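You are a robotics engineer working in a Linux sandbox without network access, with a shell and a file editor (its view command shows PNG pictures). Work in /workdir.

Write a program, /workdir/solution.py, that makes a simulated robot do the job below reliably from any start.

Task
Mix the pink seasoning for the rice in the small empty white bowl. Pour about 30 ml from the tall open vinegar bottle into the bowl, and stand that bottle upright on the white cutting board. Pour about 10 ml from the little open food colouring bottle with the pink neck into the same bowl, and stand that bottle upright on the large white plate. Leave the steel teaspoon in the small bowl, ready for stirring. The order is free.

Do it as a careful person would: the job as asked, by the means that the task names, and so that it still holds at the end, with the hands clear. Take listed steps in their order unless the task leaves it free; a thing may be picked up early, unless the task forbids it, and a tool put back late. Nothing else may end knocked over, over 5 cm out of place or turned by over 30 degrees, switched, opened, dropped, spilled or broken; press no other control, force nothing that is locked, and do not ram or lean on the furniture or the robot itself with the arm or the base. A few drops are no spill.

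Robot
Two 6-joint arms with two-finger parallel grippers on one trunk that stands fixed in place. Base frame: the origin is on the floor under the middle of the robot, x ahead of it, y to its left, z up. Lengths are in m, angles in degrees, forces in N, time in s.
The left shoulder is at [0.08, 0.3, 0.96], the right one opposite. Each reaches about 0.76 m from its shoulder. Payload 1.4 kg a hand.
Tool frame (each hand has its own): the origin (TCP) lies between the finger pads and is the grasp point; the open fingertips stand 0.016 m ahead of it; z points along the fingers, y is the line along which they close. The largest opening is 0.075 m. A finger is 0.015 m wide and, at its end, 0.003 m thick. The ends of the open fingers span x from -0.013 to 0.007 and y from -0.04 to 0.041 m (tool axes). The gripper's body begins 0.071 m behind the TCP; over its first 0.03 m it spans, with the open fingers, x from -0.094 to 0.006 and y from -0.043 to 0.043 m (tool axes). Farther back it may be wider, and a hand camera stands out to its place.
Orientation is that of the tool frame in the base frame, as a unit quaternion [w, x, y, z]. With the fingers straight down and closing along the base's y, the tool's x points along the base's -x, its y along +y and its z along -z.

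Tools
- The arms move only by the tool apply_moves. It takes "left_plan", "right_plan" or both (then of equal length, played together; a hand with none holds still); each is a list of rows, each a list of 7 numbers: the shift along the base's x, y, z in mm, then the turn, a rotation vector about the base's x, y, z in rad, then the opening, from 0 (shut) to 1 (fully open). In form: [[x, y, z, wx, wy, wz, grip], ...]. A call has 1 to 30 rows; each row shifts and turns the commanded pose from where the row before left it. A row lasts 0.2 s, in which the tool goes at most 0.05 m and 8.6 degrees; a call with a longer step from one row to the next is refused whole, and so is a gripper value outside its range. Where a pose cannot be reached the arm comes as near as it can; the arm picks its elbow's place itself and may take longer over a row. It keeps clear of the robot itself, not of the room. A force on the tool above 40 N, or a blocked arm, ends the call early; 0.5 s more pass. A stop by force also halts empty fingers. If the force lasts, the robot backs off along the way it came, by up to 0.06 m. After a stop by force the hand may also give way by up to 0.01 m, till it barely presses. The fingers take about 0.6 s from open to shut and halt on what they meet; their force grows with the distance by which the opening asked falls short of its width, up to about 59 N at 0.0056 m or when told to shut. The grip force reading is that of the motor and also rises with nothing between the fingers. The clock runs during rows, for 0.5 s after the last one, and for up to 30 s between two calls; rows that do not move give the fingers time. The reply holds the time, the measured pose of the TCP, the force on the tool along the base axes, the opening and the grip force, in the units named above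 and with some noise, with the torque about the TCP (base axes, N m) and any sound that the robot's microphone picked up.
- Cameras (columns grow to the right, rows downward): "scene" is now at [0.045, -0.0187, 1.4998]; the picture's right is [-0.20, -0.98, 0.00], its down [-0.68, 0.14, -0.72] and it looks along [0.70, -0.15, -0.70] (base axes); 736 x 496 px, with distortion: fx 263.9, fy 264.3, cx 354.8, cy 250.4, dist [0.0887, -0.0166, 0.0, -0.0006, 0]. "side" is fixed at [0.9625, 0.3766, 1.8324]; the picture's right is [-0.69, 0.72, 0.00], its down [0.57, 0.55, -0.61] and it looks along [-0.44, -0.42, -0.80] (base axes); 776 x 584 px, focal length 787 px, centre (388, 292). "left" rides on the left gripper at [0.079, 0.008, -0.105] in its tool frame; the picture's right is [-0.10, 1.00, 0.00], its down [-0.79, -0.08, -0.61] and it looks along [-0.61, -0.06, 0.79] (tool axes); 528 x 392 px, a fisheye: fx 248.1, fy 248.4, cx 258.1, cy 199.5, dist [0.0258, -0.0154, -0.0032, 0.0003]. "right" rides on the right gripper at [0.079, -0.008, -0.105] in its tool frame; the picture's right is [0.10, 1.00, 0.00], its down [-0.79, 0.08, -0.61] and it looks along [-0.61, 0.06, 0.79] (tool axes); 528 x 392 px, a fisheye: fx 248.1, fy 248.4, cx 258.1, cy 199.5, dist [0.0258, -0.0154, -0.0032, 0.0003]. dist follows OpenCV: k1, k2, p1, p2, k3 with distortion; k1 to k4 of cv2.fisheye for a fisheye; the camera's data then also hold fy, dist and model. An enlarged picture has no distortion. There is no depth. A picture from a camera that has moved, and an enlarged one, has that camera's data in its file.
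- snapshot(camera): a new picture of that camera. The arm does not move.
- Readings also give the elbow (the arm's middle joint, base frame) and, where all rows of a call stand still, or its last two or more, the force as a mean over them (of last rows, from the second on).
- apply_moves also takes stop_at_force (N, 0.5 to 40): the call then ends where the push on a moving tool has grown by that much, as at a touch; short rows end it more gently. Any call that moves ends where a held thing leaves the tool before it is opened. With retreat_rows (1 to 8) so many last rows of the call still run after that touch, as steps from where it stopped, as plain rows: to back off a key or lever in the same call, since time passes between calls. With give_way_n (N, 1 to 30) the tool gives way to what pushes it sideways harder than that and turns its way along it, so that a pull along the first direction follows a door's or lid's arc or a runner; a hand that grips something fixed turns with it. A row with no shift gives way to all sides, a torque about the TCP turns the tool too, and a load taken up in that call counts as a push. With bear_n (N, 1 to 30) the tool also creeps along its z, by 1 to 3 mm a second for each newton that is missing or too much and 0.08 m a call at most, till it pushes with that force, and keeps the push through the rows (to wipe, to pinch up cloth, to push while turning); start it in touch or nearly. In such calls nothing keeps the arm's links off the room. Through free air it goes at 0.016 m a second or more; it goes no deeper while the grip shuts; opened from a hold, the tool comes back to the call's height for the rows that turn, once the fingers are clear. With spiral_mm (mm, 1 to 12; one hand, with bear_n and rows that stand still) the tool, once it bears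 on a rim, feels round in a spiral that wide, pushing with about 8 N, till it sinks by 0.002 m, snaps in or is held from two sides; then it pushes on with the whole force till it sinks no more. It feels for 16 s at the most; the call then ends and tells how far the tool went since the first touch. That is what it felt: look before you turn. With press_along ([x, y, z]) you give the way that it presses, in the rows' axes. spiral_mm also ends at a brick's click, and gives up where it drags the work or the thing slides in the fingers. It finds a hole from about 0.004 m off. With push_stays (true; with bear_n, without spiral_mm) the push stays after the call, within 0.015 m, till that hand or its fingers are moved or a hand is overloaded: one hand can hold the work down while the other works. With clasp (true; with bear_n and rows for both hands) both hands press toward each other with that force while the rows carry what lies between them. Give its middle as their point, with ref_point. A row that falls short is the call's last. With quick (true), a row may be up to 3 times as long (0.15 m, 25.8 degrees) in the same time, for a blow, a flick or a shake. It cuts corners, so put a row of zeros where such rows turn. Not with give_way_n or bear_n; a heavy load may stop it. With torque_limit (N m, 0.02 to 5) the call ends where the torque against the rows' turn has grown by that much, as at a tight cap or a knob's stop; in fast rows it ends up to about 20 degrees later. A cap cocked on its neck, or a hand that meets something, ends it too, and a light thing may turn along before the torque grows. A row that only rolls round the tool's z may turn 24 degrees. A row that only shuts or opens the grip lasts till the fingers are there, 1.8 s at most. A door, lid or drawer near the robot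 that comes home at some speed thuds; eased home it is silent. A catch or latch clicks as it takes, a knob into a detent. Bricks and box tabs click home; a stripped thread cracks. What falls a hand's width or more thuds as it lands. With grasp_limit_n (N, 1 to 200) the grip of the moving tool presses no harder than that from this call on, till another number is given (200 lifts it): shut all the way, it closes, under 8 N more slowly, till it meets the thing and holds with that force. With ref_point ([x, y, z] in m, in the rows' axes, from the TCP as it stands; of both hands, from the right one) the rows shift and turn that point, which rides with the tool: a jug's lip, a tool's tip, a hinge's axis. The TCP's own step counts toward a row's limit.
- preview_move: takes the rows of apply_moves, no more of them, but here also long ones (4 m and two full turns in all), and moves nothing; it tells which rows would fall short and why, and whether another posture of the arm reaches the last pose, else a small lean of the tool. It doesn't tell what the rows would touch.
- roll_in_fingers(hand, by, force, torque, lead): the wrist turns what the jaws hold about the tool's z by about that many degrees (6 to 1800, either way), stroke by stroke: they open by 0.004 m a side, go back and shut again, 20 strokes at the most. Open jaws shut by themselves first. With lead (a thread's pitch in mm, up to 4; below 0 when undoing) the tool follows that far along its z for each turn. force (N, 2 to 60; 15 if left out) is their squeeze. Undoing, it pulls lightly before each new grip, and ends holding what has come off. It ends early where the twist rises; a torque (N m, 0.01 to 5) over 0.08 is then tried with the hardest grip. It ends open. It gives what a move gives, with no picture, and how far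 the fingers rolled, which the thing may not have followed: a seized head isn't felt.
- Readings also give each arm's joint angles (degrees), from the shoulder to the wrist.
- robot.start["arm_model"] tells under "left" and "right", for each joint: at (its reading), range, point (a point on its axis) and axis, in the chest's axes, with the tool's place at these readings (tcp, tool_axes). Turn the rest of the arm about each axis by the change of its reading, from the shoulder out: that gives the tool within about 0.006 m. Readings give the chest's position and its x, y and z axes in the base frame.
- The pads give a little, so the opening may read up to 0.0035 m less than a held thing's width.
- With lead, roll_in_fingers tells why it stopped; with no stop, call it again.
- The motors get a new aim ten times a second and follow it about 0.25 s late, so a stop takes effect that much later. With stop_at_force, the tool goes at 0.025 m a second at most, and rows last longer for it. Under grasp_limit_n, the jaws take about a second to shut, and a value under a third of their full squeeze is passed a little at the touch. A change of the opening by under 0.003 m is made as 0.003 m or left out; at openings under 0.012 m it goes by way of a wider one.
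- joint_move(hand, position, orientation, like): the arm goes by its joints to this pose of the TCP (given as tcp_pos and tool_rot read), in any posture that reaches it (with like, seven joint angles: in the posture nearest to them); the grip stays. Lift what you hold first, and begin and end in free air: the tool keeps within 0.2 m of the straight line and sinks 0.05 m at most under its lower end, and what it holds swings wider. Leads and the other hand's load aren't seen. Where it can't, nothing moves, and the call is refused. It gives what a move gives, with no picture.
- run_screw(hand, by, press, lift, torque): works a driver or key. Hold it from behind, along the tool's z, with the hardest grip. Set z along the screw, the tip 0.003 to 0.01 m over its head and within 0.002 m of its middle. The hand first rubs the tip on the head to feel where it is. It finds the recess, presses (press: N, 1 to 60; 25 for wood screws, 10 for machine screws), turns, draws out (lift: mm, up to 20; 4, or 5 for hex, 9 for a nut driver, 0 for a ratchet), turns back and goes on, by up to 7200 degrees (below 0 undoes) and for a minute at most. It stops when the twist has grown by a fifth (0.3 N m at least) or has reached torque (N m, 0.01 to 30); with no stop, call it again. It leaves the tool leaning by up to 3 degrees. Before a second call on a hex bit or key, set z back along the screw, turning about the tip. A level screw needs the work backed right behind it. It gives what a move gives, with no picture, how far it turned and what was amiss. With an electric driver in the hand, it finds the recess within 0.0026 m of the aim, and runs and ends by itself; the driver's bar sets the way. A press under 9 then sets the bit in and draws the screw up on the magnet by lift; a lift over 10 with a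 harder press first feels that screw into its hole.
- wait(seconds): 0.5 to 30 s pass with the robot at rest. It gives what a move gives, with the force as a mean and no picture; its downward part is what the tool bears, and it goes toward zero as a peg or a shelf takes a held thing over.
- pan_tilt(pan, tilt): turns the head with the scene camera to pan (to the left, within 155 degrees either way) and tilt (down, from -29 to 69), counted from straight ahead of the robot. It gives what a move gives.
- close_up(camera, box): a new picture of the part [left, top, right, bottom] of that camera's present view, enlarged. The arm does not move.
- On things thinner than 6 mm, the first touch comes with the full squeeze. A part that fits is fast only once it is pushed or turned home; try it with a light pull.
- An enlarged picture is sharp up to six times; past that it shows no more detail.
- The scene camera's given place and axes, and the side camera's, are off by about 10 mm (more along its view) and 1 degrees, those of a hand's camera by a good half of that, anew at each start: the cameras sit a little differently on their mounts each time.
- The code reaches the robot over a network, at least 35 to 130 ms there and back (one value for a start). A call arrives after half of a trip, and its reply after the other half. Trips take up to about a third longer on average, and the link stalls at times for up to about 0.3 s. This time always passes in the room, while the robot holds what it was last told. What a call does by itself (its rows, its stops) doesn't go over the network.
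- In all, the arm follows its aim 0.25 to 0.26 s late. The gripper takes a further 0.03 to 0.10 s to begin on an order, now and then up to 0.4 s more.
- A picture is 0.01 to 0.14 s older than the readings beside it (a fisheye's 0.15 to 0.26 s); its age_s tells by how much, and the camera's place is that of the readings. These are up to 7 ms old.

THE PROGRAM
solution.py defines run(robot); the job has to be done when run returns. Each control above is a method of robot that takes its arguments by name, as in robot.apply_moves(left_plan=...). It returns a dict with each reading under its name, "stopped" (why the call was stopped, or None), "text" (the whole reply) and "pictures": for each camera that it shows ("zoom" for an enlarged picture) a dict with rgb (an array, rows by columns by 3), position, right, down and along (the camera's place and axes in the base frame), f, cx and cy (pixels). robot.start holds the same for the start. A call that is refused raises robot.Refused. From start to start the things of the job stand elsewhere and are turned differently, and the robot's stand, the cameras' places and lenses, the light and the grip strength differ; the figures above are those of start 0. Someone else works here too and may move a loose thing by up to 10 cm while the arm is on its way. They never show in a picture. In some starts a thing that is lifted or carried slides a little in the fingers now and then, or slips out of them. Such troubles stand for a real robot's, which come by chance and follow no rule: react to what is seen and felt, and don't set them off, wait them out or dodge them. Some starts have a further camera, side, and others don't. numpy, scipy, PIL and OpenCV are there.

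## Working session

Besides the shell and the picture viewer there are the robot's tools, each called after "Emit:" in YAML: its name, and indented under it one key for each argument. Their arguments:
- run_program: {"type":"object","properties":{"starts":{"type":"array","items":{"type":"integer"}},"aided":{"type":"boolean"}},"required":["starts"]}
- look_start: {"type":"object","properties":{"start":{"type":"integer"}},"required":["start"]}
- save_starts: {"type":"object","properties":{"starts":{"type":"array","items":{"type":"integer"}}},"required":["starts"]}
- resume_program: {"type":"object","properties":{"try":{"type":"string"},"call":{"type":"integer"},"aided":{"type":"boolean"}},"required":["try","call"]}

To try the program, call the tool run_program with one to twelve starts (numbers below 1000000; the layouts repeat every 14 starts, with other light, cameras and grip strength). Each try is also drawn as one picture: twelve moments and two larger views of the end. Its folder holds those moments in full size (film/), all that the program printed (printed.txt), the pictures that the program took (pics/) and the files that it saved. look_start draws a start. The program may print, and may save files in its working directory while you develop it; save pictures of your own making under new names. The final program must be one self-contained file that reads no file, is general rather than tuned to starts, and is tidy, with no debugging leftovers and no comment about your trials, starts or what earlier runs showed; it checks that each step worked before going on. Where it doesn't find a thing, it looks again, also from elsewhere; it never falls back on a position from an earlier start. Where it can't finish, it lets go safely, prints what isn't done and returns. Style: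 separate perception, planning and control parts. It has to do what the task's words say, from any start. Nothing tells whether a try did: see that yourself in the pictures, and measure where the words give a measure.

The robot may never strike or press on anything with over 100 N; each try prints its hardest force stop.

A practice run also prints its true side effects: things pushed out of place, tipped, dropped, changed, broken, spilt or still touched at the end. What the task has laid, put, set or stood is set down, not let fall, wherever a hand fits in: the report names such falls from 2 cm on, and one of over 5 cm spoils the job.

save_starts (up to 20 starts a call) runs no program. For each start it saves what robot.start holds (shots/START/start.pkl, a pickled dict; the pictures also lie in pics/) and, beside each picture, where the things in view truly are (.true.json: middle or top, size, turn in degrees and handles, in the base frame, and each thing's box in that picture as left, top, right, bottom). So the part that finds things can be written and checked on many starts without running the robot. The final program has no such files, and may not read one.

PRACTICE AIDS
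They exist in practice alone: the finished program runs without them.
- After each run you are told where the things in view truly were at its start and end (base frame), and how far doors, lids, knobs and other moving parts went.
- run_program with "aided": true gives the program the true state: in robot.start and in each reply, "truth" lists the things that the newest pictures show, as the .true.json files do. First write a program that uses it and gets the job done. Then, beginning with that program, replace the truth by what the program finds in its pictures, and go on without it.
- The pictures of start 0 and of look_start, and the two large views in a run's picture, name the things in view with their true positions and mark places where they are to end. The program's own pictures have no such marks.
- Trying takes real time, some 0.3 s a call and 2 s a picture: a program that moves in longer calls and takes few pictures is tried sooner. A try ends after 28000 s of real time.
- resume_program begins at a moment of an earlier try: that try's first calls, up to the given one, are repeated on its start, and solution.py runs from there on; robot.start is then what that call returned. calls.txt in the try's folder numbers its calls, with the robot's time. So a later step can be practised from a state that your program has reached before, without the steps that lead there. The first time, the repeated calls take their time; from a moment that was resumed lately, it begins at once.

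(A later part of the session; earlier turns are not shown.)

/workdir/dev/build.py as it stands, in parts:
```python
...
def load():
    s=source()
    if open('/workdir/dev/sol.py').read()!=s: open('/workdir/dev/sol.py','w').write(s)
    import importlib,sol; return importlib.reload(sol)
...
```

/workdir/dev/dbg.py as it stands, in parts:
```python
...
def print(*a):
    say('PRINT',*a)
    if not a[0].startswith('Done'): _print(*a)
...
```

```bash
cd /workdir/dev; cat dbg.py; cat exp5.py; cat lev.py; sed -n 340,435p ../runs/039_start223/calls.txt | cut -c1-200
```

```text
# ---- debugging layer ----
import pickle, io, sys as _sys, traceback
NAMES={'vinegar':'rice vinegar bottle','colouring':'food colouring bottle','bowl':'small rice bowl','spoon':'teaspoon'}
_LOG=[]; _TXT=[]; _T={}; _J=[]
def say(*a): _TXT.append('%.0f '%_J[0].link.readings['time']+' '.join(str(x) for x in a) if _J else str(a))
def _tru(n):
    t=_T.get(NAMES.get(n)); return t and (t['centre'],t['tilt'])
_call=Link.call
def call(s,name,**a):
    r=_call(s,name,**a)
    for t in r.get('truth',[]): _T[t['name']+('_top' if 'top' in t else '')]=t
    if 'out of reach' in r.get('text',''): say('REACH',r['text'].split('out of reach')[1][:130].replace(chr(10),' '))
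    if r.get('stopped'): say('STOPPED',r['stopped'])
    if r.get('pictures') and name in('snapshot','close_up'):
        f=_sys._getframe(1); st=[]
        while f and len(st)<6: st.append(f.f_code.co_name); f=f.f_back
        p=dict(list(r['pictures'].values())[0]); p['rgb']=cv2.imencode('.png',np.asarray(p['rgb']))[1]
        _LOG.append(dict(name=name,stack=st,args=a,state={k:v for k,v in s.readings.items() if k not in('pictures','text','arm_model','truth')},T=dict(_T),pic=p,n=_N[0]))
    _N[0]+=1
    return r
_N=[0]; Link.call=call
def _wrap(owner,name,show):
    f=getattr(owner,name) if owner else globals()[name]
    def g(*a,**k):
        r=f(*a,**k)
        try:
            o=show(r,*a,**k)
            if o is not None: say(f'[{_N[0]} p{len(_LOG)-1}]',name,o)
        except Exception as e: say('dbg',name,repr(e))
        return r
    g.__name__=name
    if owner: setattr(owner,name,g)
    else: globals()[name]=g
def _d(a,b):
    m,w=step_between(np.eye(4),inv(a)@b); return f'{(m*1000).round(0)} {np.degrees(w).round(1)}'
def _fb(r,view,bottle,expected,held):
    _LOG[-1].update(mount=view.pose,expected=expected,held=held,B=bottle.name,res=r); g=shift(z=bottle.stripes[1])
    return f'{bottle.name[:3]} {held} {r[0]:.2f} {_d(expected@g,r[1]@g)} {_tru(bottle.name)}'
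_wrap(None,'find_bottle',_fb)
def _fs(r,view,area,hidden,turns=None):
    _LOG[-1].update(pose=view.pose,res=r); return f'{r[0]:.2f} {place(r[1]@shift(.07)).round(3)} {heading(r[1][:3,0]):.0f} {_tru("spoon")}'
_wrap(None,'find_spoon',_fs)
def _pv(r,view,bowl): _LOG[-1].update(bowl=bowl,res=r); return f'{r}'
_wrap(None,'pool_volume',_pv)
_wrap(None,'refit_outline',lambda r,v,n,p,free=False:f'{n} {r[0]:.2f} {_d(p,r[1])}')
_wrap(Planner,'spoon_lookouts',lambda r,p,l,c:f'{[place(x@l.hold).round(3) for x in r]}')
_wrap(None,'pool_covered',lambda r,*a:f'{r:.2f}')
_wrap(None,'camera_mount',lambda r,v,w,n:r is not None and _d(n,r))
_wrap(None,'plan_errand',lambda r,*a,**k:f'{r.hand} {r.cost:.2f} {r.pours} {place(inv(r.load.hold)).round(3)}')
_wrap(Scene,'update',lambda r,s,v,names,*a:f'unseen {r} '+' '.join(f'{n[:3]}{place(s.things[n])[:2].round(3)}' for n in names if n in s.things))
_wrap(Scene,'agree',lambda r,s,h,n,p:f'{h} {(place(s.offsets[h])*1000).round(0)} rise {_J[0].arms[h].rise*1000:.0f} skew {_d(np.eye(4),_J[0].arms[h].skew)}')
_wrap(Arm,'lower_to_touch',lambda r,a,g:f'{r} {((place(a.pose())-place(g))*1000).round(0)}')
_wrap(Planner,'pour',lambda r,*a:f'{r[0]:.2f} toward {r[1].toward} twist {r[1].twist} above {r[1].above} aside {r[1].aside}' if _sys._getframe(2).f_code.co_name=='dose' else None)
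_wrap(Planner,'take_spoon',lambda r,p:f'{p.hand} {r[0]:.2f} {r[1] and (place(inv(r[1].hold)).round(3),r[1].opening)}')
_wrap(Job,'check_hold',lambda r,*a:f'{r} secure {a[1].load.secure} {place(inv(a[1].load.hold)).round(3)} {tilt(a[1].load.hold)-90:.1f}' if r or not a[1].load.secure else None)
for _n in('pick','put','take_spoon','lay_spoon'): _wrap(Job,_n,lambda r,j,*a,**k:f"w {[round(x.width(),4) for x in j.arms.values()]}")
_PUL=[]
def _trim(r,a):
    _PUL.append(tilt(a.pose()@a.load.hold)); return f"tilt aim {tilt(a.aim@a.load.hold):.2f} read {_PUL[-1]:.2f} err {((place(a.pose())-place(a.aim))*1000).round(0)} F {a.link.readings[a.hand+'_force']}"
_wrap(Arm,'trim',_trim)
_DOS={}
def _adv(r,d,h,g):
    _DOS.setdefault(d.bottle.name[:3],[]).append(f'{_PUL[-1]:.1f}:{d.poured:.1f}' if abs(d.poured)>.6 else '.')
    return f'{d.poured:.1f} next {d.angles[h]:.2f}'
_wrap(Dosing,'advance',_adv)
_res=Arm.go_on_from_here
def resume(a):
    say('RESUME','aim-pose',_d(a.aim,a.pose()),'aimq',joints_for(a.hand,a.aim)[0].round(0),a.link.readings[a.hand+'_joint angles'],'w',a.width(),a.weight,place(a.pose()).round(3)); _res(a)
Arm.go_on_from_here=resume
_print=print
def print(*a):
    say('PRINT',*a)
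    if not a[0].startswith('Done'): _print(*a)
def run(robot):
    np.set_printoptions(precision=4,suppress=True)
    for t in robot.start.get('truth',[]): _T[t['name']+('_top' if 'top' in t else '')]=t
    j=Job(robot); _J.append(j)
    try: j.run()
    except Exception: say(traceback.format_exc()); raise
    finally:
        for k,v in _DOS.items(): _print(k,*v,f'= {[d.poured for n,d in j.dosings.items() if n[:3]==k][0]:.1f}')
        open('dbg.txt','w').write('\n'.join(_TXT)+'\n'); pickle.dump(_LOG,open('log.pkl','wb'))
# vinegar is stood on the counter first, where its level can be seen; no spoon
Job.add_spoon=lambda s:True
_put0=Job.put
def _put(job,arm,taker=None):
    return _put0(job,arm,taker or (arm if arm.load.name=='vinegar' else None))
Job.put=_put
_og=Scene.on_goal
Scene.on_goal=lambda s,b: True if b is VINEGAR else _og(s,b)
# ---- level pictures before and after ----
_LEV=[]
def _levels(job,tag):
    for n,b in BOTTLES.items():
        if n not in job.scene.things: continue
        p=job.scene.things[n]; m=.012
        pts=carry(p,circle(b.radius+m,np.array([b.stripes[0]-m,b.ring[1]+m])[:,None],np.arange(0,360,30)).reshape(-1,3))
        pic=dict(job.link.close_up('scene',job.scene.wide.box_round(pts))); pic['rgb']=cv2.imencode('.png',np.asarray(pic['rgb']))[1]
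        _LEV.append(dict(tag=tag,B=n,pose=p,pic=pic,T=_tru(n)))
    pickle.dump(_LEV,open('lev.pkl','wb'))
_survey=Job.survey
def survey(job,*needed):
    _survey(job,*needed)
    if not job.holder() and (needed==tuple(BOTTLES)): _levels(job,(job.link.readings['time'],[round(float(d.poured),1) for d in job.dosings.values()]))
Job.survey=survey
340 539.2 s apply_moves
341 539.2 s snapshot
342 541.1 s apply_moves
343 542.3 s apply_moves
344 543.3 s wait
345 544.7 s apply_moves
346 546.7 s apply_moves
347 547.7 s apply_moves
348 548.6 s apply_moves
349 548.7 s snapshot
350 551.0 s apply_moves
351 552.0 s apply_moves
352 553.6 s apply_moves
353 558.6 s apply_moves
354 560.2 s apply_moves
355 560.3 s close_up
356 560.4 s close_up
357 567.1 s pan_tilt
358 567.2 s snapshot
359 567.3 s close_up
360 567.3 s close_up
361 569.0 s pan_tilt
362 569.1 s snapshot
363 569.2 s close_up
364 569.2 s close_up
365 570.8 s pan_tilt
366 570.9 s snapshot
367 570.9 s close_up
368 571.0 s close_up
369 572.4 s pan_tilt
370 572.5 s snapshot
371 572.5 s close_up
372 572.6 s close_up
373 577.3 s apply_moves
374 577.3 s snapshot
375 581.8 s apply_moves
376 585.7 s apply_moves
377 585.7 s snapshot
378 589.6 s apply_moves
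379 589.6 s close_up
380 589.7 s close_up
381 596.4 s pan_tilt
382 596.5 s snapshot
383 596.5 s close_up
384 596.6 s close_up
385 598.3 s pan_tilt
386 598.4 s snapshot
387 598.4 s close_up
388 598.5 s close_up
389 600.1 s pan_tilt
390 600.1 s snapshot
391 600.2 s close_up
392 600.2 s close_up
393 601.6 s pan_tilt
394 601.7 s snapshot
395 601.8 s close_up
396 601.8 s close_up
397 606.5 s apply_moves
398 606.5 s snapshot
399 611.0 s apply_moves
400 614.8 s apply_moves
401 614.8 s snapshot
402 618.7 s apply_moves
403 618.7 s close_up
404 618.8 s close_up
405 625.2 s pan_tilt
406 625.2 s snapshot
407 625.3 s close_up
408 625.4 s close_up
409 627.1 s pan_tilt
410 627.1 s snapshot
411 627.2 s close_up
412 627.3 s close_up
413 628.8 s pan_tilt
414 628.9 s snapshot
415 628.9 s close_up
416 629.0 s close_up
417 630.4 s pan_tilt
418 630.4 s snapshot
419 630.5 s close_up
420 630.6 s close_up
421 635.2 s apply_moves
422 635.2 s snapshot
423 639.3 s apply_moves
424 639.4 s close_up
425 639.4 s close_up
426 639.5 s close_up
427 639.6 s close_up
428 642.3 s apply_moves
429 645.9 s apply_moves
430 646.7 s apply_moves
431 647.6 s apply_moves
432 648.6 s apply_moves
433 648.6 s close_up
434 649.4 s close_up
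435 651.1 s apply_moves
```

```bash
cd /workdir/dev; cat > h1.py <<'E'
import pickle,cv2,numpy as np,sys
L=pickle.load(open('../runs/039_start223/log.pkl','rb'))
ims=[]
for k in (149,150,151,152,165,197):
    e=L[k]; im=cv2.imdecode(e['pic']['rgb'],1)[...,::-1]
    s=e['state']; print(k,e['name'],e['stack'][:5],s['time'],s['left_width'],s['left_tcp_pos'],s['left_gripper_force'],s['left_force'],{n:(t.get('centre'),t.get('tilt')) for n,t in e['T'].items() if 'vinegar bottle' in n})
    ims.append(cv2.resize(np.ascontiguousarray(im),(528,392)))
cv2.imwrite('../view/a.png',np.vstack([np.hstack(ims[:3]),np.hstack(ims[3:])]))
E
python3 h1.py; sed -n 455,530p parts/20_perception.py
```

```text
149 snapshot ['snapshot', 'look', 'bottle', 'sight', 'pick'] 539.2 0.0744 [0.4662, 0.0621, 1.0094] 0.1 [-3.0, 2.5, -0.8] {'rice vinegar bottle': ([0.469, 0.069, 0.999], 0)}
150 snapshot ['snapshot', 'look', 'bottle', 'pick', 'g'] 548.6 0.0351 [0.4755, 0.0562, 1.0675] 55.0 [2.6, -1.6, 2.6] {'rice vinegar bottle': ([0.47, 0.068, 0.999], 1)}
151 close_up ['close_up', 'enlarge', 'overview', 'survey', 'survey'] 560.2 0.0216 [0.2499, 0.6346, 1.1881] 57.0 [-2.3, -3.9, -10.0] {'rice vinegar bottle': ([0.248, 0.622, 1.098], 17)}
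152 close_up ['close_up', 'enlarge', 'overview', 'survey', 'survey'] 560.2 0.0216 [0.2499, 0.6346, 1.1881] 57.0 [-2.3, -3.9, -10.0] {'rice vinegar bottle': ([0.248, 0.622, 1.098], 17)}
165 snapshot ['snapshot', 'look', 'room_view', 'search_by_hand', 'survey'] 577.3 0.021 [0.4846, 0.2995, 1.0646] 56.8 [-5.6, 0.6, -2.7] {'rice vinegar bottle': ([0.44, 0.313, 1.019], 20)}
197 snapshot ['snapshot', 'look', 'room_view', 'search_by_hand', 'survey'] 635.2 0.0189 [0.4821, 0.2998, 1.0625] 56.8 [-9.2, -0.1, -6.6] {'rice vinegar bottle': ([0.446, 0.312, 1.011], 8)}
    if held:
        x, z, pitch = grid(np.arange(-0.021, 0.022, 0.003), np.arange(-0.05, 0.051, 0.002), np.arange(-36, 37, 2))
        changes, spread = shift(x, 0, z) @ turn(Y, pitch), (0.012, 0.003, 0.03, 2, 15, 0)
    else:
        x, y, z, roll = grid(np.arange(-0.056, 0.057, 0.008), np.arange(-0.06, 0.061, 0.004),
                             np.arange(-0.044, 0.045, 0.002), (-4, 0, 4))
        changes, spread = shift(x, y, z) @ turn(X, roll), (0.03, 0.03, 0.03, 3, 3, 0)
    score = np.exp(-(norm(place(changes), axis=-1) / 0.1) ** 2 - (tilt(changes) / 80) ** 2)
    for lines, floor in zip(bottle_lines(bottle, eye, expected), (0.1, 0.1, 0.4)):
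        on, over, under = (carry(expected @ changes, lines.points[1::3] + (0, 0, up)) for up in (0, 0.004, -0.004))
        line = view.sample(evidence, on) - np.maximum(view.sample(evidence, over), view.sample(evidence, under))
        score *= floor + np.where(view.shows(view.pixels(on)), np.maximum(line, 0), 0.15).mean(-1)
    fits, ends = [], place(shift(z=np.array([-0.4, 0.4]) * bottle.height))
    for _ in range(8):
        start = changes[score.argmax()]
        score[norm(carry(changes, ends) - carry(start, ends), axis=-1).max(-1) < 0.008] = 0
        pose, seen = fit_lines(view, [colour], lambda pose: bottle_lines(bottle, eye, pose), expected @ start, spread,
                               (0.004, 0.003, 0.002, 0.0015), expected)
        arcs = np.mean(seen[:3], 1)
        unlikely = 0 if held else (tilt(inv(expected) @ pose) / 12) ** 2
        fits.append((arcs.sum() + np.median(arcs) + 0.5 * np.mean(seen[3:]) - unlikely, np.median(arcs), pose))
    _, seen, pose = best_of(fits)
    return seen, pose @ shift(z=-bottle.stripes[1])


# ---- the cameras ----

CLEAR = {"board": 0.72, "plate": 0.7, "bowl": 0.6, "vinegar": 0.4, "colouring": 0.34,
         "pink cap": 0.36, "yellow cap": 0.36, "spoon": 0.45}  # scores from which a thing counts as seen
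HEAD_POSES = ((0, 48), (16, 52), (-16, 52), (0, 42))


class Scene:
    """Where the things are, as the scene camera sees them."""

    def __init__(self, link):
        self.link = link
        self.things = {}
        self.offsets = {}    # from this camera's places to each hand's
        self.sightings = {}  # what a hand's camera has found and this one has yet to confirm
        self.wide = self.exact_bowl = None

    def turn_head(self, pan, down):
        self.link.call("pan_tilt", pan=pan, tilt=down)
        self.wide, self.exact_bowl = View(self.link.snapshot("scene")), None

    def offset(self, hand):
        """A hand that has not looked for itself yet goes by what the other has found."""
        return self.offsets.get(hand, next(iter(self.offsets.values()), np.eye(4)))

    def for_hand(self, hand):
        return {name: self.offset(hand) @ pose for name, pose in self.things.items()}

    def agree(self, hand, name, pose):
        """Takes in that a hand's camera finds the thing at this pose.

        Well off its expected place it may have been moved, so this camera has to see it as well.
        """
        self.sightings[name] = hand, pose
        known = middle_of(name, self.things[name])
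        if apart(middle_of(name, pose), self.offset(hand) @ known) > 0.015:
            score, now = self.find(self.overview(), name, area_round(known, 0.04))
            if score < CLEAR[name] or apart(middle_of(name, now), known) > 0.008:
                raise Setback(f"the {name} is not quite where it was expected")
        self.match_sighting(name)

    def match_sighting(self, name):
        if name in self.sightings:
            hand, pose = self.sightings.pop(name)
            self.offsets[hand] = shift(*place(middle_of(name, pose) - middle_of(name, self.things[name]))[:2])

    def support(self, pose):
        """What a bottle at this place stands on, and at which height."""
        if apart(pose, self.things["plate"]) < PLATE_FLAT:
            return "plate", COUNTER + PLATE_TOP
        if on_board(self.things["board"], place(pose)[None], 0.02)[0]:
```

View /workdir/view/a.png

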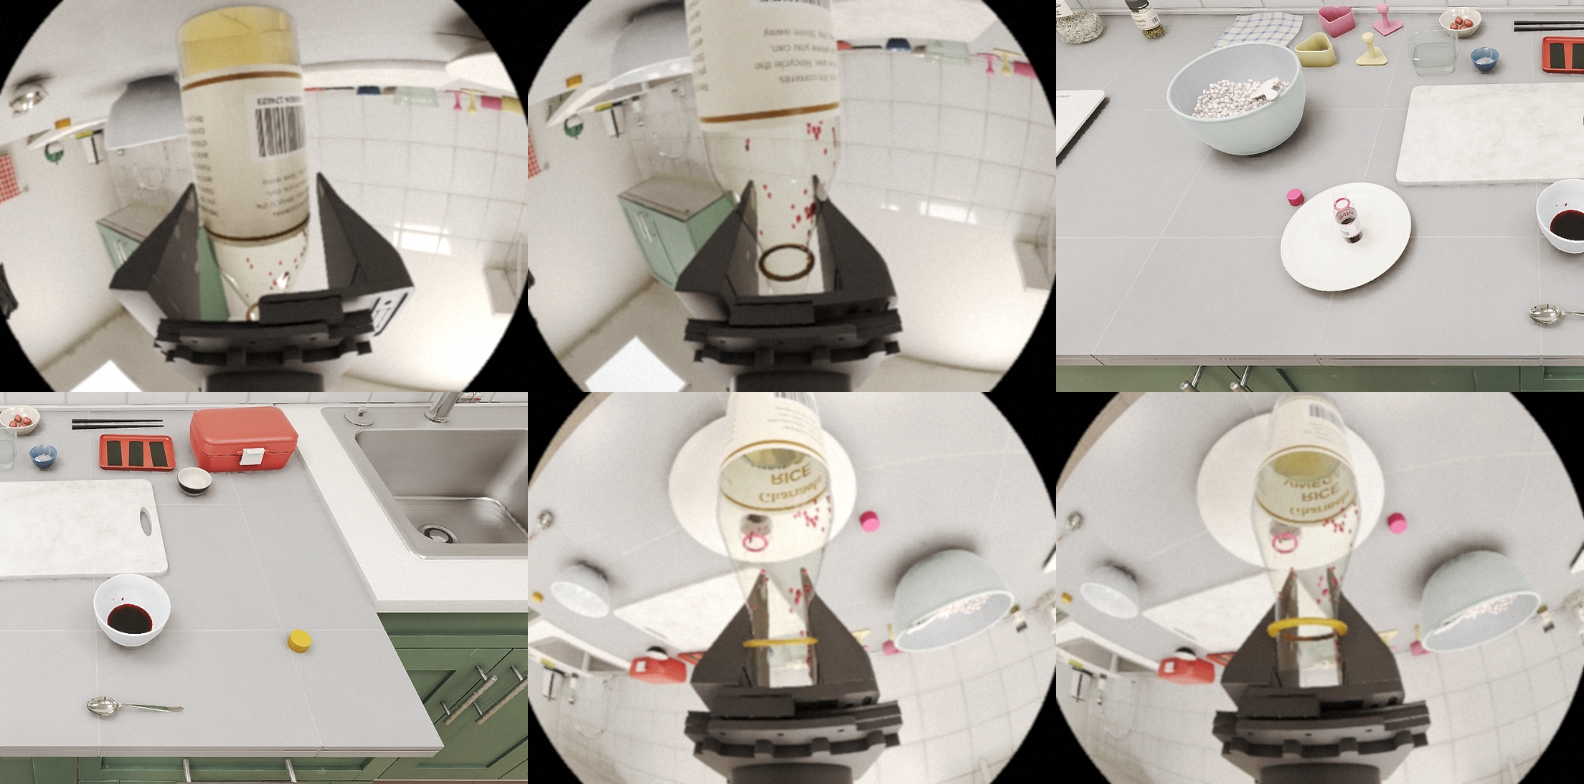

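```bash
cd /workdir/runs; grep -h -i -E "slipped|left the tool|has slid" 0[2-3][0-9]_*/printed.txt | sed 's/row [0-9]*//' | sort | uniq -c; grep -l -i -E "slipped|left the tool|has slid" 0[2-3][0-9]_*/printed.txt; for f in $(grep -l -E "slipped|left the tool|has slid" 03[0-9]_*/dbg.txt); do echo == $f; grep -B4 -A2 -E "PRINT.*(slipped|left the tool|has slid)" $f | cut -c1-170; done | head -150
```

```text
      4 Trying again: the left arm has stopped in  (left hand): the held thing left the tool; the commanded pose is now the measured one
      2 Trying again: the left arm stopped: stopped in  (left hand): the held thing left the tool; the commanded pose is now the measured one
      5 Trying again: the right arm has stopped in  (right hand): the held thing left the tool; the commanded pose is now the measured one
      4 Trying again: the right arm stopped: stopped in  (right hand): the held thing left the tool; the commanded pose is now the measured one
      1 Trying again: the vinegar bottle has slipped out of the fingers
020_start20/printed.txt
020_start25/printed.txt
024_start136/printed.txt
027_start200/printed.txt
030_start223/printed.txt
033_start233/printed.txt
033_start237/printed.txt
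034_start241/printed.txt
034_start244/printed.txt
038_start200/printed.txt
038_start201/printed.txt
039_start223/printed.txt
== 030_start223/dbg.txt
344 [213 p88] find_bottle vin False 0.67 [-0. -0. -1.] [ 0.8 -0.3  0. ] None
344 [213 p88] agree left [-14.  -0.   0.] rise -14 skew [0. 0. 0.] [-0.1  3.8 -0.5]
351 STOPPED stopped in row 6 (left hand): the held thing left the tool; the commanded pose is now the measured one
351 RESUME aim-pose [-36.   1.   0.] [-0.  -6.1  0.4] aimq [-30.  -0. 125. -19.   0.  -0.] [29.9, -2.2, 0.0, 124.8, -26.4, 89.8, -1.0] w 0.0345 0.0 [0.478 0.059 1.059]
355 PRINT Trying again: the left arm has stopped in row 6 (left hand): the held thing left the tool; the commanded pose is now the measured one
359 [223 p90] find_spoon 0.64 [ 0.402 -0.093  0.9  ] -90 None
359 [223 p90] update unseen [] boa[0.78  0.023] pla[0.531 0.265] bow[ 0.539 -0.09 ] vin[0.485 0.065] col[0.529 0.263] pin[0.605 0.371] yel[ 0.509 -0.355] spo[ 0.402 -0.02
== 038_start200/dbg.txt
373 [249 p109] find_bottle vin False 0.92 [ 0. -1.  0.] [ 0.2 -0.3  0. ] ([0.692, -0.32, 0.999], 0)
373 [249 p109] agree right [23. -5.  0.] rise 10 skew [0. 0. 0.] [ 0.6 -3.1 -4.1]
381 STOPPED stopped in row 7 (right hand): the held thing left the tool; the commanded pose is now the measured one
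381 RESUME aim-pose [-43.   2.   3.] [-0.5 -6.9  0.8] aimq [ -0.  35.  84. -21.  -7.   1.] [-0.7, 34.5, 0.0, 80.5, -20.8, 95.6, 5.4] w 0.0246 0.0 [ 0.713 -0.321  1.077]
385 PRINT Trying again: the right arm has stopped in row 7 (right hand): the held thing left the tool; the commanded pose is now the measured one
389 [259 p111] find_spoon 0.71 [ 0.492 -0.193  0.9  ] 180 ([0.507, -0.195, 0.907], 0)
389 [259 p111] update unseen [] boa[ 0.789 -0.015] pla[0.469 0.278] bow[ 0.555 -0.031] vin[ 0.684 -0.315] col[0.477 0.276] pin[0.625 0.331] yel[ 0.537 -0.397] spo[ 0.562 
== 038_start201/dbg.txt
490 [342 p146] find_bottle vin False 0.79 [-1.  1. -1.] [0.2 0.  0. ] ([0.44, -0.271, 0.999], 0)
490 [342 p146] agree right [-3. 14.  0.] rise 3 skew [0. 0. 0.] [ 0.4 -1.  -1.5]
498 STOPPED stopped in row 5 (right hand): the held thing left the tool; the commanded pose is now the measured one
498 RESUME aim-pose [-31.   0.   5.] [-0.3 -6.7  0.7] aimq [  7. -20. 141. -15.  -7.   2.] [5.9, -19.1, 0.0, 140.0, -20.5, 95.1, 3.2] w 0.0369 0.0 [ 0.462 -0.271  1.052]
502 PRINT Trying again: the right arm has stopped in row 5 (right hand): the held thing left the tool; the commanded pose is now the measured one
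505 [352 p148] find_spoon 0.55 [ 0.393 -0.09   0.9  ] 42 ([0.393, -0.082, 0.907], 0)
505 [352 p148] update unseen [] boa[0.762 0.024] pla[0.508 0.262] bow[ 0.535 -0.016] vin[ 0.447 -0.285] col[0.512 0.261] pin[0.583 0.371] yel[ 0.499 -0.375] spo[ 0.341 -0
== 039_start223/dbg.txt
149 [106 p44] find_bottle col False 0.71 [-0.  1. -2.] [-0.2  0.9  0. ] ([0.468, 0.073, 0.943], 0)
149 [106 p44] agree left [-14.  -0.   0.] rise -15 skew [0. 0. 0.] [-0.6  1.9  1.2]
157 STOPPED stopped in row 7 (left hand): the held thing left the tool; the commanded pose is now the measured one
157 RESUME aim-pose [-2. -2.  5.] [ 0.1 -0.8 -0.2] aimq [-30.   4. 120.  -5.  -0.   0.] [29.3, 3.0, 0.0, 120.0, -6.7, 88.7, 1.1] w 0.0168 0.0 [0.466 0.067 0.98 ]
161 PRINT Trying again: the left arm has stopped in row 7 (left hand): the held thing left the tool; the commanded pose is now the measured one
165 [116 p46] find_spoon 0.65 [ 0.402 -0.091  0.9  ] -90 ([0.392, -0.083, 0.907], 0)
165 [116 p46] update unseen [] boa[0.78  0.023] pla[0.531 0.265] bow[ 0.539 -0.09 ] vin[ 0.393 -0.243] col[0.482 0.066] pin[0.611 0.373] yel[ 0.507 -0.367] spo[ 0.402 -0.
--
539 [341 p149] find_bottle vin False 0.88 [-0. -0. -1.] [-0.3 -0.   0. ] ([0.469, 0.069, 0.999], 0)
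539 [341 p149] agree left [-15.  -1.   0.] rise -13 skew [0. 0. 0.] [-0.6  3.6  0.8]
549 [349 p150] find_bottle vin True 1.00 [-12.  -1. -54.] [0.1 2.7 0. ] ([0.47, 0.068, 0.999], 1)
552 [351 p150] lower_to_touch True [1. 0. 3.]
554 PRINT Trying again: the vinegar bottle has slipped out of the fingers
559 RESUME aim-pose [79. 15.  8.] [-1.2  3.  13.2] aimq [ 60. -24. 111.  15.   0.  -0.] [-61.3, -28.7, 0.0, 129.5, 0.8, 88.9, -12.7] w 0.0216 0.0 [0.233 0.629 1.101]
559 PRINT Trying again: the left arm did not reach its aim
```

```bash
cd /workdir/dev; sed -n 530,650p parts/20_perception.py; python3 gauge4.py 039
```

```text
        if on_board(self.things["board"], place(pose)[None], 0.02)[0]:
            return "board", COUNTER + BOARD_TOP
        return "counter", COUNTER

    def on_goal(self, bottle):
        return self.support(self.things[bottle.name])[0] == bottle.goal

    def enlarge(self, points):
        return View(self.link.close_up("scene", self.wide.box_round(points)))

    def overview(self):
        halves = [[(0.31, a, COUNTER), (0.31, b, COUNTER), (0.96, a, COUNTER), (0.96, b, COUNTER),
                   (0.82, b, COUNTER + 0.22)] for a, b in ((0.52, -0.02), (0.02, -0.52))]
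        return joined([self.enlarge(np.array(corners)) for corners in halves])

    def find(self, view, name, area):
        if name in OUTLINES:
            return find_outline(view, name, area + [(0, 0), (0.1 * (name == "board"), 0)])
        if name in BOTTLES:
            pose = find_ring(view, BOTTLES[name], area, COUNTER)[1]
            foot = self.support(pose)[1] if {"plate", "board"} <= self.things.keys() else COUNTER
            return find_ring(view, BOTTLES[name], area_round(pose, 0.02), foot)
        over = ("bowl", *BOTTLES) if name in CAPS else CLEAR.keys() - {"spoon"}
        hidden = covered(view, {other: self.things[other] for other in over if other in self.things})
        return find_cap(view, CAPS[name], area, hidden) if name in CAPS else find_spoon(view, area, hidden)

    def update(self, view, names, area=WORK_AREA):
        """Finds the named things anew. Gives those that are not seen."""
        unseen = []
        for name in names:
            score, pose = self.find(view, name, area)
            if score > CLEAR[name]:
                self.things[name] = pose
                self.match_sighting(name)
            else:
                unseen.append(name)
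        return unseen

    def view_of(self, name):
        size = norm(OUTLINES[name].points[:, :2], axis=1).max() + 0.025
        return self.enlarge(carry(self.things[name], circle(size, np.array([[0], [0.06]]), ROUND)))

    def check_unmoved(self, name):
        """Makes sure that the board, plate or bowl is still in its place; a part of it may be hidden."""
        view = self.view_of(name)
        seen, pose = refit_outline(view, name, self.things[name], free=True)
        if seen < 0.35 or apart(on_counter(view, name, pose), self.things[name]) > 0.012:
            raise Setback(f"the {name} is not seen where it was")

    def bowl_in_full_view(self):
        view = self.view_of("bowl")
        seen, self.exact_bowl = refit_outline(view, "bowl", self.things["bowl"], free=True)
        if seen < CLEAR["bowl"]:
            raise Setback("the bowl is not in clear view")
        return view

    def pool(self):
        """How much liquid is in the bowl, which has been seen in full view and must not have moved."""
        view = self.view_of("bowl")
        seen, bowl = refit_outline(view, "bowl", self.exact_bowl)
        if seen < 0.3 or apart(bowl, self.exact_bowl) > 0.005:
            raise Setback("the bowl is not seen where it was")
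        return pool_volume(view, bowl)

    def spoon_in_bowl(self):
        view = self.bowl_in_full_view()
        return pool_covered(view, self.exact_bowl) > 0.04


class HandCamera:
    """The camera on an arm's hand."""

    def __init__(self, link, arm):
        self.link, self.arm = link, arm
        picture = link.snapshot(arm.hand)
        self.wide = View(picture, inv(arm.reading()) @ View.given_pose(picture))

    def look(self, points=None):
        """A view in the tool frame: enlarged round the points, if they fill only a part of it."""
        box = None if points is None else self.wide.box_round(points)
        if box is None or box[3] - box[1] > 290:
            return View(self.link.snapshot(self.arm.hand), self.wide.pose)
        return View(self.link.close_up(self.arm.hand, box), self.wide.pose)

    def look_at_fingertips(self):
        return self.look(place(shift(*grid((-0.03, 0.03), (-0.065, 0.065), (-0.01, 0.03)))))

    def calibrate(self, views, widths):
        mount = camera_mount(views, widths, self.wide.pose)
        self.wide.pose = self.wide.pose if mount is None else mount
        return mount is not None

    def room_view(self, points=None):
        """A view in the base frame, and where the fingers are in it."""
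        view = self.look(None if points is None else carry(inv(self.arm.pose()), points))
        return View(view.picture, self.arm.pose() @ view.pose), fingers_in(view, self.arm.width())

    def bottle(self, bottle, expected, held, margin=0.02):
        """The bottle's pose in the tool frame."""
        for extra in (margin, margin + 0.018):
            side = bottle.radius + extra
            frame = place(shift(0, *grid((-side, side), (bottle.stripes[0] - extra, bottle.ring[1] + extra))))
            seen, pose = find_bottle(self.look(carry(expected, frame)), bottle, expected, held)
            if seen > 0.55:
                return pose
        raise Setback(f"the {self.arm.hand} hand's camera does not find the {bottle.name} bottle")

    def spoon(self, expected):
        """The pose of the spoon on the counter, in the base frame. None if it is not clearly seen."""
        around = place(shift(*grid((-0.04, SPOON_LENGTH + 0.05), (-0.06, 0.06))))
        view, hidden = self.room_view(carry(expected, around))
        score, pose = find_spoon(view, area_round(middle_of("spoon", expected), 0.045), hidden,
                                 heading(expected[:3, 0]) + np.arange(-18, 19, 2))
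        return pose if score > 0.38 else None


212 [0.0: h87.1 n61 d-0.5 t0.4,-0.4 > 0.0] [29.6: h75.0 n56 d-0.5 t0.4,-0.4 > 29.3] 
213 [0.0: h79.7 n61 d-1.3 t0.2,-0.4 > 0.0] [25.8: h69.3 n61 d-0.4 t0.5,-0.4 > 25.3] 
214 [0.0: h82.1 n57 d-1.2 t-0.7,-0.2 > 0.0] [28.4: h70.5 n61 d-0.9 t-0.4,-0.2 > 28.2] 
215 [0.0: h66.8 n56 d-1.2 t-0.6,0.3 > 0.0] [29.7: h54.3 n51 d-1.3 t-0.2,0.2 > 30.3] 
216 [0.0: h65.3 n42 d-0.9 t-0.9,-0.3 > 0.0] 
217 [0.0: h70.3 n39 d-1.6 t0.2,-1.0 > 0.0] [31.9: h58.0 n55 d-1.0 t0.5,-1.0 > 29.9] 
218 [0.0: h79.2 n61 d1.1 t0.5,0.2 > 0.0] [0.0: h79.5 n61 d1.1 t0.5,0.2 > -0.8] [31.0: h66.4 n46 d1.4 t0.9,0.2 > 31.1] 
219 [0.0: h72.6 n58 d0.0 t0.0,-0.8 > 0.0] [28.6: h60.1 n29 d-0.0 t-0.0,-0.8 > 30.3] 
220 [0.0: h77.1 n61 d0.9 t-0.5,-0.5 > 0.0] [30.7: h64.7 n53 d0.9 t-0.4,-0.6 > 30.1] 
221 [0.0: h76.5 n56 d-1.7 t-0.6,-0.0 > 0.0] [30.1: h63.3 n43 d-1.6 t-0.5,-0.1 > 32.0] 
222 [0.0: h84.6 n61 d0.5 t0.6,-0.6 > 0.0] [31.2: h71.6 n44 d0.4 t0.5,-0.6 > 31.4] 
223 [0.0: h67.9 n61 d0.2 t-0.7,-1.1 > 0.0] [23.9: h57.7 n50 d0.0 t-0.6,-1.1 > 24.8] [24.1: hnan n0 d0.2 t-0.0,0.0 > nan] 
212 [0.0: h37.1 n38 d0.9 t0.7,-0.6 > -0.1] [9.3: h23.9 n53 d0.9 t0.8,-0.6 > 8.9] 
213 [0.0: h36.7 n51 d0.2 t0.5,-0.7 > 0.1] [10.3: h23.0 n40 d0.3 t0.7,-0.6 > 9.5] 
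214 [0.0: h37.0 n37 d-0.2 t-0.4,-0.4 > -0.1] [11.0: h21.8 n51 d-0.6 t-0.2,-0.4 > 10.3] 
215 [0.0: h36.9 n57 d-1.2 t-0.2,-0.0 > -0.0] [9.5: h22.8 n46 d-1.4 t-0.1,0.1 > 9.6] [8.9: h22.7 n47 d-1.3 t-0.1,-0.0 > 9.7] [8.9: h22.9 n46 d-1.4 t-0.2,0.1 > 9.6] 
216 [0.0: h36.9 n61 d-0.4 t-0.6,-0.5 > -0.1] [10.1: h21.0 n41 d-0.8 t-0.3,-0.3 > 10.9] 
217 [0.0: h36.5 n58 d-0.3 t0.4,-1.3 > 0.2] [10.3: h21.9 n43 d-0.3 t0.7,-1.1 > 10.3] 
218 [0.0: h36.9 n61 d1.9 t0.9,-0.1 > -0.0] [9.8: h23.2 n45 d2.6 t1.2,0.1 > 9.4] 
219 [0.0: h36.8 n35 d1.0 t0.2,-0.9 > 0.0] [9.2: h23.3 n51 d0.8 t0.5,-0.9 > 9.3] 
220 [0.0: h36.8 n41 d1.4 t-0.3,-0.8 > 0.0] [0.0: h35.6 n31 d1.4 t-0.5,-0.7 > 0.9] [9.9: h21.1 n38 d1.1 t-0.1,-0.7 > 10.8] 
221 [0.0: h37.0 n27 d-0.6 t-0.1,-0.2 > -0.1] [10.2: h20.9 n40 d-1.1 t0.0,-0.2 > 11.0] 
222 [0.0: h36.8 n36 d1.4 t0.8,-0.8 > 0.0] [11.0: h19.6 n44 d1.8 t1.0,-0.8 > 11.9] 
223 [0.0: h36.9 n61 d0.9 t-0.4,-1.4 > -0.1] [0.0: h36.8 n30 d0.7 t-0.4,-1.3 > 0.1] [10.7: h22.2 n43 d0.6 t-0.1,-1.3 > 10.1] [10.0: hnan n0 d4.1 t-0.5,-1.0 > nan] 
```

```bash
cd /workdir/dev; cat g11.py; cat > h2.py <<'E'
import sys,glob,re
for run in sys.argv[1:]:
  for d in sorted(glob.glob(f'../runs/{run}_*')):
    out=[];cur=None;last={}
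    for l in open(d+'/dbg.txt'):
        if 'find_bottle' in l: cur=l.split('find_bottle ')[1][:3]
        m=re.search(r'trim tilt aim ([\d.]+) read ([\d.]+)',l)
        if m: aim,rd=float(m[1]),float(m[2])
        m=re.search(r'advance (-?[\d.]+) next',l)
        if m:
            v=float(m[1]); g=v-last.get(cur,0); last[cur]=v
            out.append((cur,f'{aim:.1f}/{rd:.1f}'+(f'[+{g:.1f}]' if abs(g)>.5 else '')))
        m=re.search(r'find_bottle \w+ True [\d.]+ \[(.*?)\] \[(.*?)\]',l)
        if m: ch=m[2].split()[1]
        if 'check_hold True' in l: out.append((cur,f's({ch})'))
        if '] pick' in l: out.append((cur,'|'))
    for b in('col','vin'): print(d[-3:],b,*[t for c,t in out if c==b],f'= {last.get(b)}')
E
python3 h2.py 039
```

```text
from f3 import *
import re
R=np.arange(.012,.05,.00002)
def _vol(level):
    z=np.linspace(BOWL_INSIDE[0,1],level,400); return 1e6*np.pi*(np.interp(z[1:],*BOWL_INSIDE.T[::-1])**2*np.diff(z)).sum()
RD=np.array([_vol(np.interp(r,*BOWL_INSIDE.T)+.0015) for r in R])
SC=np.array([(0,0),(.017,.8),(.0206,2.8),(.0222,5),(.0258,6.9),(.0268,8),(.0276,10.7),(.029,14.7),(.034,29),(.0371,39.3),(.0385,44.4),(.041,53.5),(.0456,95),(.052,200)])
cal=lambda x:float(np.interp(np.interp(x,RD,R),*SC.T)) if x>.3 else 0.
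def seqs(pat):
    out=[]
    for f in sorted(sum([glob.glob(f'/workdir/runs/{p}_*/dbg.txt') for p in pat],[])):
        cur=None; vol=0; B=None; slid=False
        for l in open(f):
            if m:=re.search(r'find_bottle (\w\w\w)',l): B=m[1]
            if ' pour ' in l and 'toward' in l: cur=dict(r=f.split('/')[-2],B=B,rows=[],start=vol); out.append(cur)
            if m:=re.search(r'pool_volume ([\d.]+)',l): vol=cal(float(m[1]))
            if m:=re.search(r'trim tilt aim ([\d.]+) read ([\d.]+)',l): aim,read=float(m[1]),float(m[2])
            if 'check_hold True' in l: slid=True
            if ' advance ' in l: cur['rows'].append((aim,read,vol,slid)); slid=False
    return [s for s in out if len(s['rows'])>1]
if __name__=='__main__':
  S_=seqs(sys.argv[1:])
  for B in ('col','vin'):
    Xs=[]
    for s in S_:
        if s['B']!=B: continue
        a=np.array(s['rows'],float); v=np.maximum.accumulate(np.r_[s['start'],a[:,2]]); g=np.diff(v); k0=np.argmax(g>(.7 if B=='col' else 1.8))
        if s['start']<(1 if B=='col' else 17): print(B,s['r'][-7:],' '.join(f'{x[0]:.1f}/{x[1]:.1f}{"s"*int(x[3])}:{y:.1f}' for x,y in list(zip(a,g))[max(k0-1,0):]),f'= {v[-1]-s["start"]:.1f}')
        Xs+=[(g[k-1],a[k,0]-a[k-1,0],a[k,1]-a[k-1,1],g[k]) for k in range(k0+1,len(a)) if not a[k,3] and s['start']<(1 if B=='col' else 17)]
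    Xs=np.array(Xs)
    for cols in ((0,1),(0,2)):
        k=np.linalg.lstsq(Xs[:,cols],Xs[:,3],rcond=None)[0]; print(B,len(Xs),cols,k,(Xs[:,cols]@k-Xs[:,3]).std())
212 col | s(0.6) 82.0/81.5 s(-2.9) 82.8/82.3 84.3/84.0 85.8/85.5 87.3/86.9[+3.1] 89.0/88.4[+2.0] 90.3/89.8[+2.9] 91.3/91.0[+1.3] s(-4.7) = 9.3
212 vin | s(-4.7) 82.0/80.4 83.4/81.7 s(-5.7) 84.2/82.3 s(2.2) 84.9/83.1 86.3/84.6[+13.2] 86.4/84.8[+9.6] 86.5/84.8[+5.9] = 29.6
213 col | 82.0/81.8 83.5/83.2 85.0/84.8 86.5/86.4[+2.0] 88.5/88.4[+1.9] 90.0/90.1[+3.7] 91.2/91.1[+2.7] = 10.3
213 vin | s(-1.1) 82.0/80.7 s(0.) 82.7/81.5 84.2/83.2 85.6/84.3 87.0/85.8[+4.0] 87.7/86.3[+8.2] 87.9/86.2[+5.0] 88.4/87.4[+7.1] s(0.1) 87.9/86.6 s(-0.2) 87.5/86.3 s(0.1) 87.1/85.7[+1.4] s(-0.1) 86.7/85.7[+-1.4] s(-0.2) 86.3/85.2 s(0.6) 85.9/84.4[+0.6] 86.2/85.1[+0.6] 86.5/85.2[+-0.6] 86.8/85.2 s(0.1) 86.4/84.9 s(-0.3) 86.0/84.5 86.3/84.8 s(-0.4) 85.9/84.7 s(0.2) 85.5/84.1 85.8/84.7 s(0.4) 85.4/83.8 s(-0.2) 85.0/83.9 s(-0.1) 84.6/83.4 84.9/83.6 s(-0.2) 84.5/83.4 s(-0.) 84.1/82.9 s(0.1) s(2.) | 82.0/81.7[+-0.6] 82.3/81.9 82.6/82.5[+-0.8] 82.9/82.5 s(-0.) 82.5/82.2[+1.3] 82.8/82.3 83.1/83.1 83.4/83.2[+-0.6] 83.7/83.3[+0.7] 84.0/83.7 84.3/83.8 84.6/84.2 84.9/84.6[+-0.8] 85.2/84.9[+0.7] 85.5/85.1 85.8/85.4 86.1/85.8[+-0.8] 86.4/85.9 86.7/86.4[+0.9] s(-0.5) 86.3/86.1[+-0.6] 86.6/86.2 86.9/86.4 87.2/86.9[+-0.9] 87.5/86.9 s(-0.3) 87.1/86.5[+7.9] s(-0.6) = 32.5
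214 col | 82.0/81.6 83.5/83.0 85.0/84.7[+1.8] 87.0/86.5[+2.3] 88.5/88.3[+3.8] 89.6/89.2[+3.1] = 11.0
214 vin | 82.0/80.4 83.4/81.8 84.9/83.1 86.3/84.5[+11.3] 86.3/84.8[+7.1] 86.7/85.2[+7.4] 86.7/85.3[+3.0] = 28.4
215 col | s(-1.4) 82.0/81.4 83.5/82.9 85.0/84.6 86.5/85.8 88.0/87.6[+3.6] 89.6/89.2[+4.1] 90.8/90.2[+1.8] s(3.6) = 9.5
215 vin | s(-2.3) 82.0/81.2[+0.8] 83.4/82.4 84.8/84.0 86.2/85.2 87.7/87.0 89.1/87.9 90.5/90.0[+17.4] 89.9/88.9[+1.7] 90.4/89.8[+5.5] 90.8/90.1[+4.8] = 29.7
216 col | s(1.2) 82.0/81.8 83.5/82.9 85.0/84.4 86.5/85.8 88.0/87.4 89.5/88.8[+3.8] 91.0/90.5[+3.4] 92.4/92.2[+2.9] s(1.3) = 10.1
216 vin | 82.0/80.7 83.4/82.3 84.9/83.9 86.3/85.0 s(-1.) 87.1/85.9[+8.4] s(1.2) 86.8/85.7 s(-0.9) 87.1/85.8 88.2/87.3 89.2/88.1 90.2/89.1[+8.0] 90.6/89.7[+7.2] 91.0/89.9[+5.9] s(1.) = 29.5
217 col | 82.0/81.6 s(-1.) 82.8/82.3[+2.9] 84.6/84.1[+1.0] 85.5/84.8[+3.5] 86.8/86.2[+1.6] 87.3/86.7[+1.3] = 10.3
217 vin | s(0.6) 82.0/80.9 s(-0.3) 82.7/81.9 s(0.) 83.5/82.1 84.9/83.8 86.3/85.4 s(-0.3) 87.1/86.0 88.5/87.4[+-0.8] 90.0/88.8[+13.5] 89.7/89.0[+5.9] 90.0/88.8[+3.2] 91.0/89.8[+9.9] s(-0.3) = 31.9
218 col | 82.0/81.5 83.5/83.0 85.0/84.3 86.5/86.0[+4.7] 87.8/87.5[+2.8] 89.1/88.6[+2.3] = 9.8
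218 vin | 82.0/80.5[+0.6] 83.4/81.9 s(-0.3) 84.2/82.5 s(0.4) 84.9/83.4 86.3/85.0 s(-0.8) 87.0/85.4[+1.8] s(0.7) 87.7/86.5 89.0/87.6 s(-0.7) 89.6/88.5[+28.3] s(0.6) s(-1.1) s(1.) = 31.0
219 col | 82.0/81.7 83.5/83.1 85.0/84.8 86.5/86.1[+2.9] s(-1.) 87.6/87.3[+4.0] 89.1/88.8 89.6/89.1[+2.0] = 9.2
219 vin | s(-1.) 82.0/80.5 s(1.1) 82.8/81.1 s(-1.1) 83.5/82.1 s(1.2) 84.3/83.0 85.7/84.4 87.2/85.9[+7.0] s(-1.) 87.0/85.9[+3.7] 87.7/86.5[+2.5] 88.5/87.1[+9.6] 88.8/87.3[+5.7] s(0.8) = 28.6
220 col | s(-7.3) 82.0/81.5 s(-3.6) | 82.0/81.5 s(-1.2) 82.8/81.7 s(-3.1) 83.6/82.9 85.1/84.1 86.6/86.0 88.1/87.3 s(-3.4) 85.4/85.3 s(-4.7) 86.2/85.6[+2.7] 88.0/87.6[+4.1] 89.6/89.2[+0.8] 90.0/89.8 90.3/89.9[+2.2] = 9.9
220 vin | s(-0.4) 82.0/80.2 83.5/81.6 84.9/83.2 86.3/84.6 87.8/85.9[+1.4] s(-1.6) 88.4/86.7[+19.2] 87.4/85.7[+2.8] 88.2/86.5[+7.0] s(0.3) s(1.6) = 30.7
221 col | 82.0/81.8 83.5/83.2 85.0/84.6[+3.0] 86.8/86.4[+2.0] 88.0/88.0[+3.0] 89.0/88.8[+2.2] = 10.2
221 vin | s(-0.6) 82.0/80.3 83.5/82.1 84.9/83.6 86.4/85.0 87.8/86.5 89.3/87.7 90.8/89.3 92.2/90.7[+10.4] 92.3/90.8[+4.4] 93.2/92.1[+11.1] 92.8/91.5[+4.4] s(0.7) = 30.1
222 col | 82.0/81.2 83.5/82.6 85.0/84.3 86.5/85.5[+2.3] 88.4/87.8[+2.0] 89.8/89.2[+3.1] 91.1/90.3[+1.2] 91.4/90.6[+2.4] = 11.0
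222 vin | 82.0/80.4 83.5/82.2[+-1.0] 85.0/83.8[+1.3] 86.5/85.1[+4.7] 87.0/85.3[+7.0] 87.4/86.0[+6.6] 87.8/86.6[+6.3] 88.1/86.8[+6.8] = 31.2
223 col | 82.0/81.2 83.5/82.5 s(-0.7) 84.3/83.7 s(-1.4) 85.1/84.5 86.6/86.0 s(-3.2) | s(-0.8) 83.2/82.6 84.7/83.8 s(-0.2) 85.5/84.8 87.0/86.2 88.5/88.1 90.0/89.5[+3.9] 91.5/91.2[+-0.6] s(-4.3) 91.8/91.2[+4.6] 92.9/92.5[+2.8] s(-1.3) = 10.7
223 vin | s(-6.5) 82.0/80.1[+0.7] 83.4/81.5 s(-3.5) 84.1/82.0 85.6/83.2 87.0/84.8 s(-2.6) 87.7/85.8 89.1/86.9 s(-2.6) 86.3/85.5 s(-0.2) 87.0/85.9 88.5/87.3 89.9/89.0 s(-1.7) 90.7/89.7[+11.1] 90.6/90.0 s(-3.1) 90.8/89.9[+12.5] s(-1.4) s(-0.8) = 23.9
```

```bash
cd /workdir/dev; grep -n -E "find_bottle vin True|trim|pool_volume|check_hold|advance| pour " ../runs/039_start218/dbg.txt | awk -F: '$1>150' | cut -d: -f2- | cut -c1-150 | tail -70
```

```text
279 [187 p83] pool_volume 40.168016778584395
279 [187 p83] advance 31.0 next 86.85
279 [188 p84] find_bottle vin True 0.92 [ 0. -1. -0.] [ 3.1  0.6 -0. ] ([0.562, 0.038, 1.021], 61)
279 [188 p84] check_hold True secure True [ 0.006 -0.     0.094] 16.6
288 [192 p85] find_bottle vin True 0.79 [-1. -0.  0.] [-0.9 -1.1  0. ] ([0.574, 0.16, 1.035], 2)
288 [192 p85] check_hold True secure True [0.007 0.    0.093] 17.7
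292 [194 p86] find_bottle vin True 0.75 [ 0.  0. -0.] [-1.7  1.  -0. ] ([0.573, 0.161, 1.032], 3)
292 [194 p86] check_hold True secure True [0.006 0.    0.093] 16.7
295 [196 p87] find_bottle vin True 0.79 [ 0.  0. -0.] [ 0.   0.3 -0. ] ([0.574, 0.164, 1.033], 1)
302 [202 p88] find_bottle vin True 0.75 [ 0. -0. -0.] [ 0.  1. -0.] ([0.578, 0.162, 0.999], 1)
310 [211 p94] pool_volume 39.99156111120353
```

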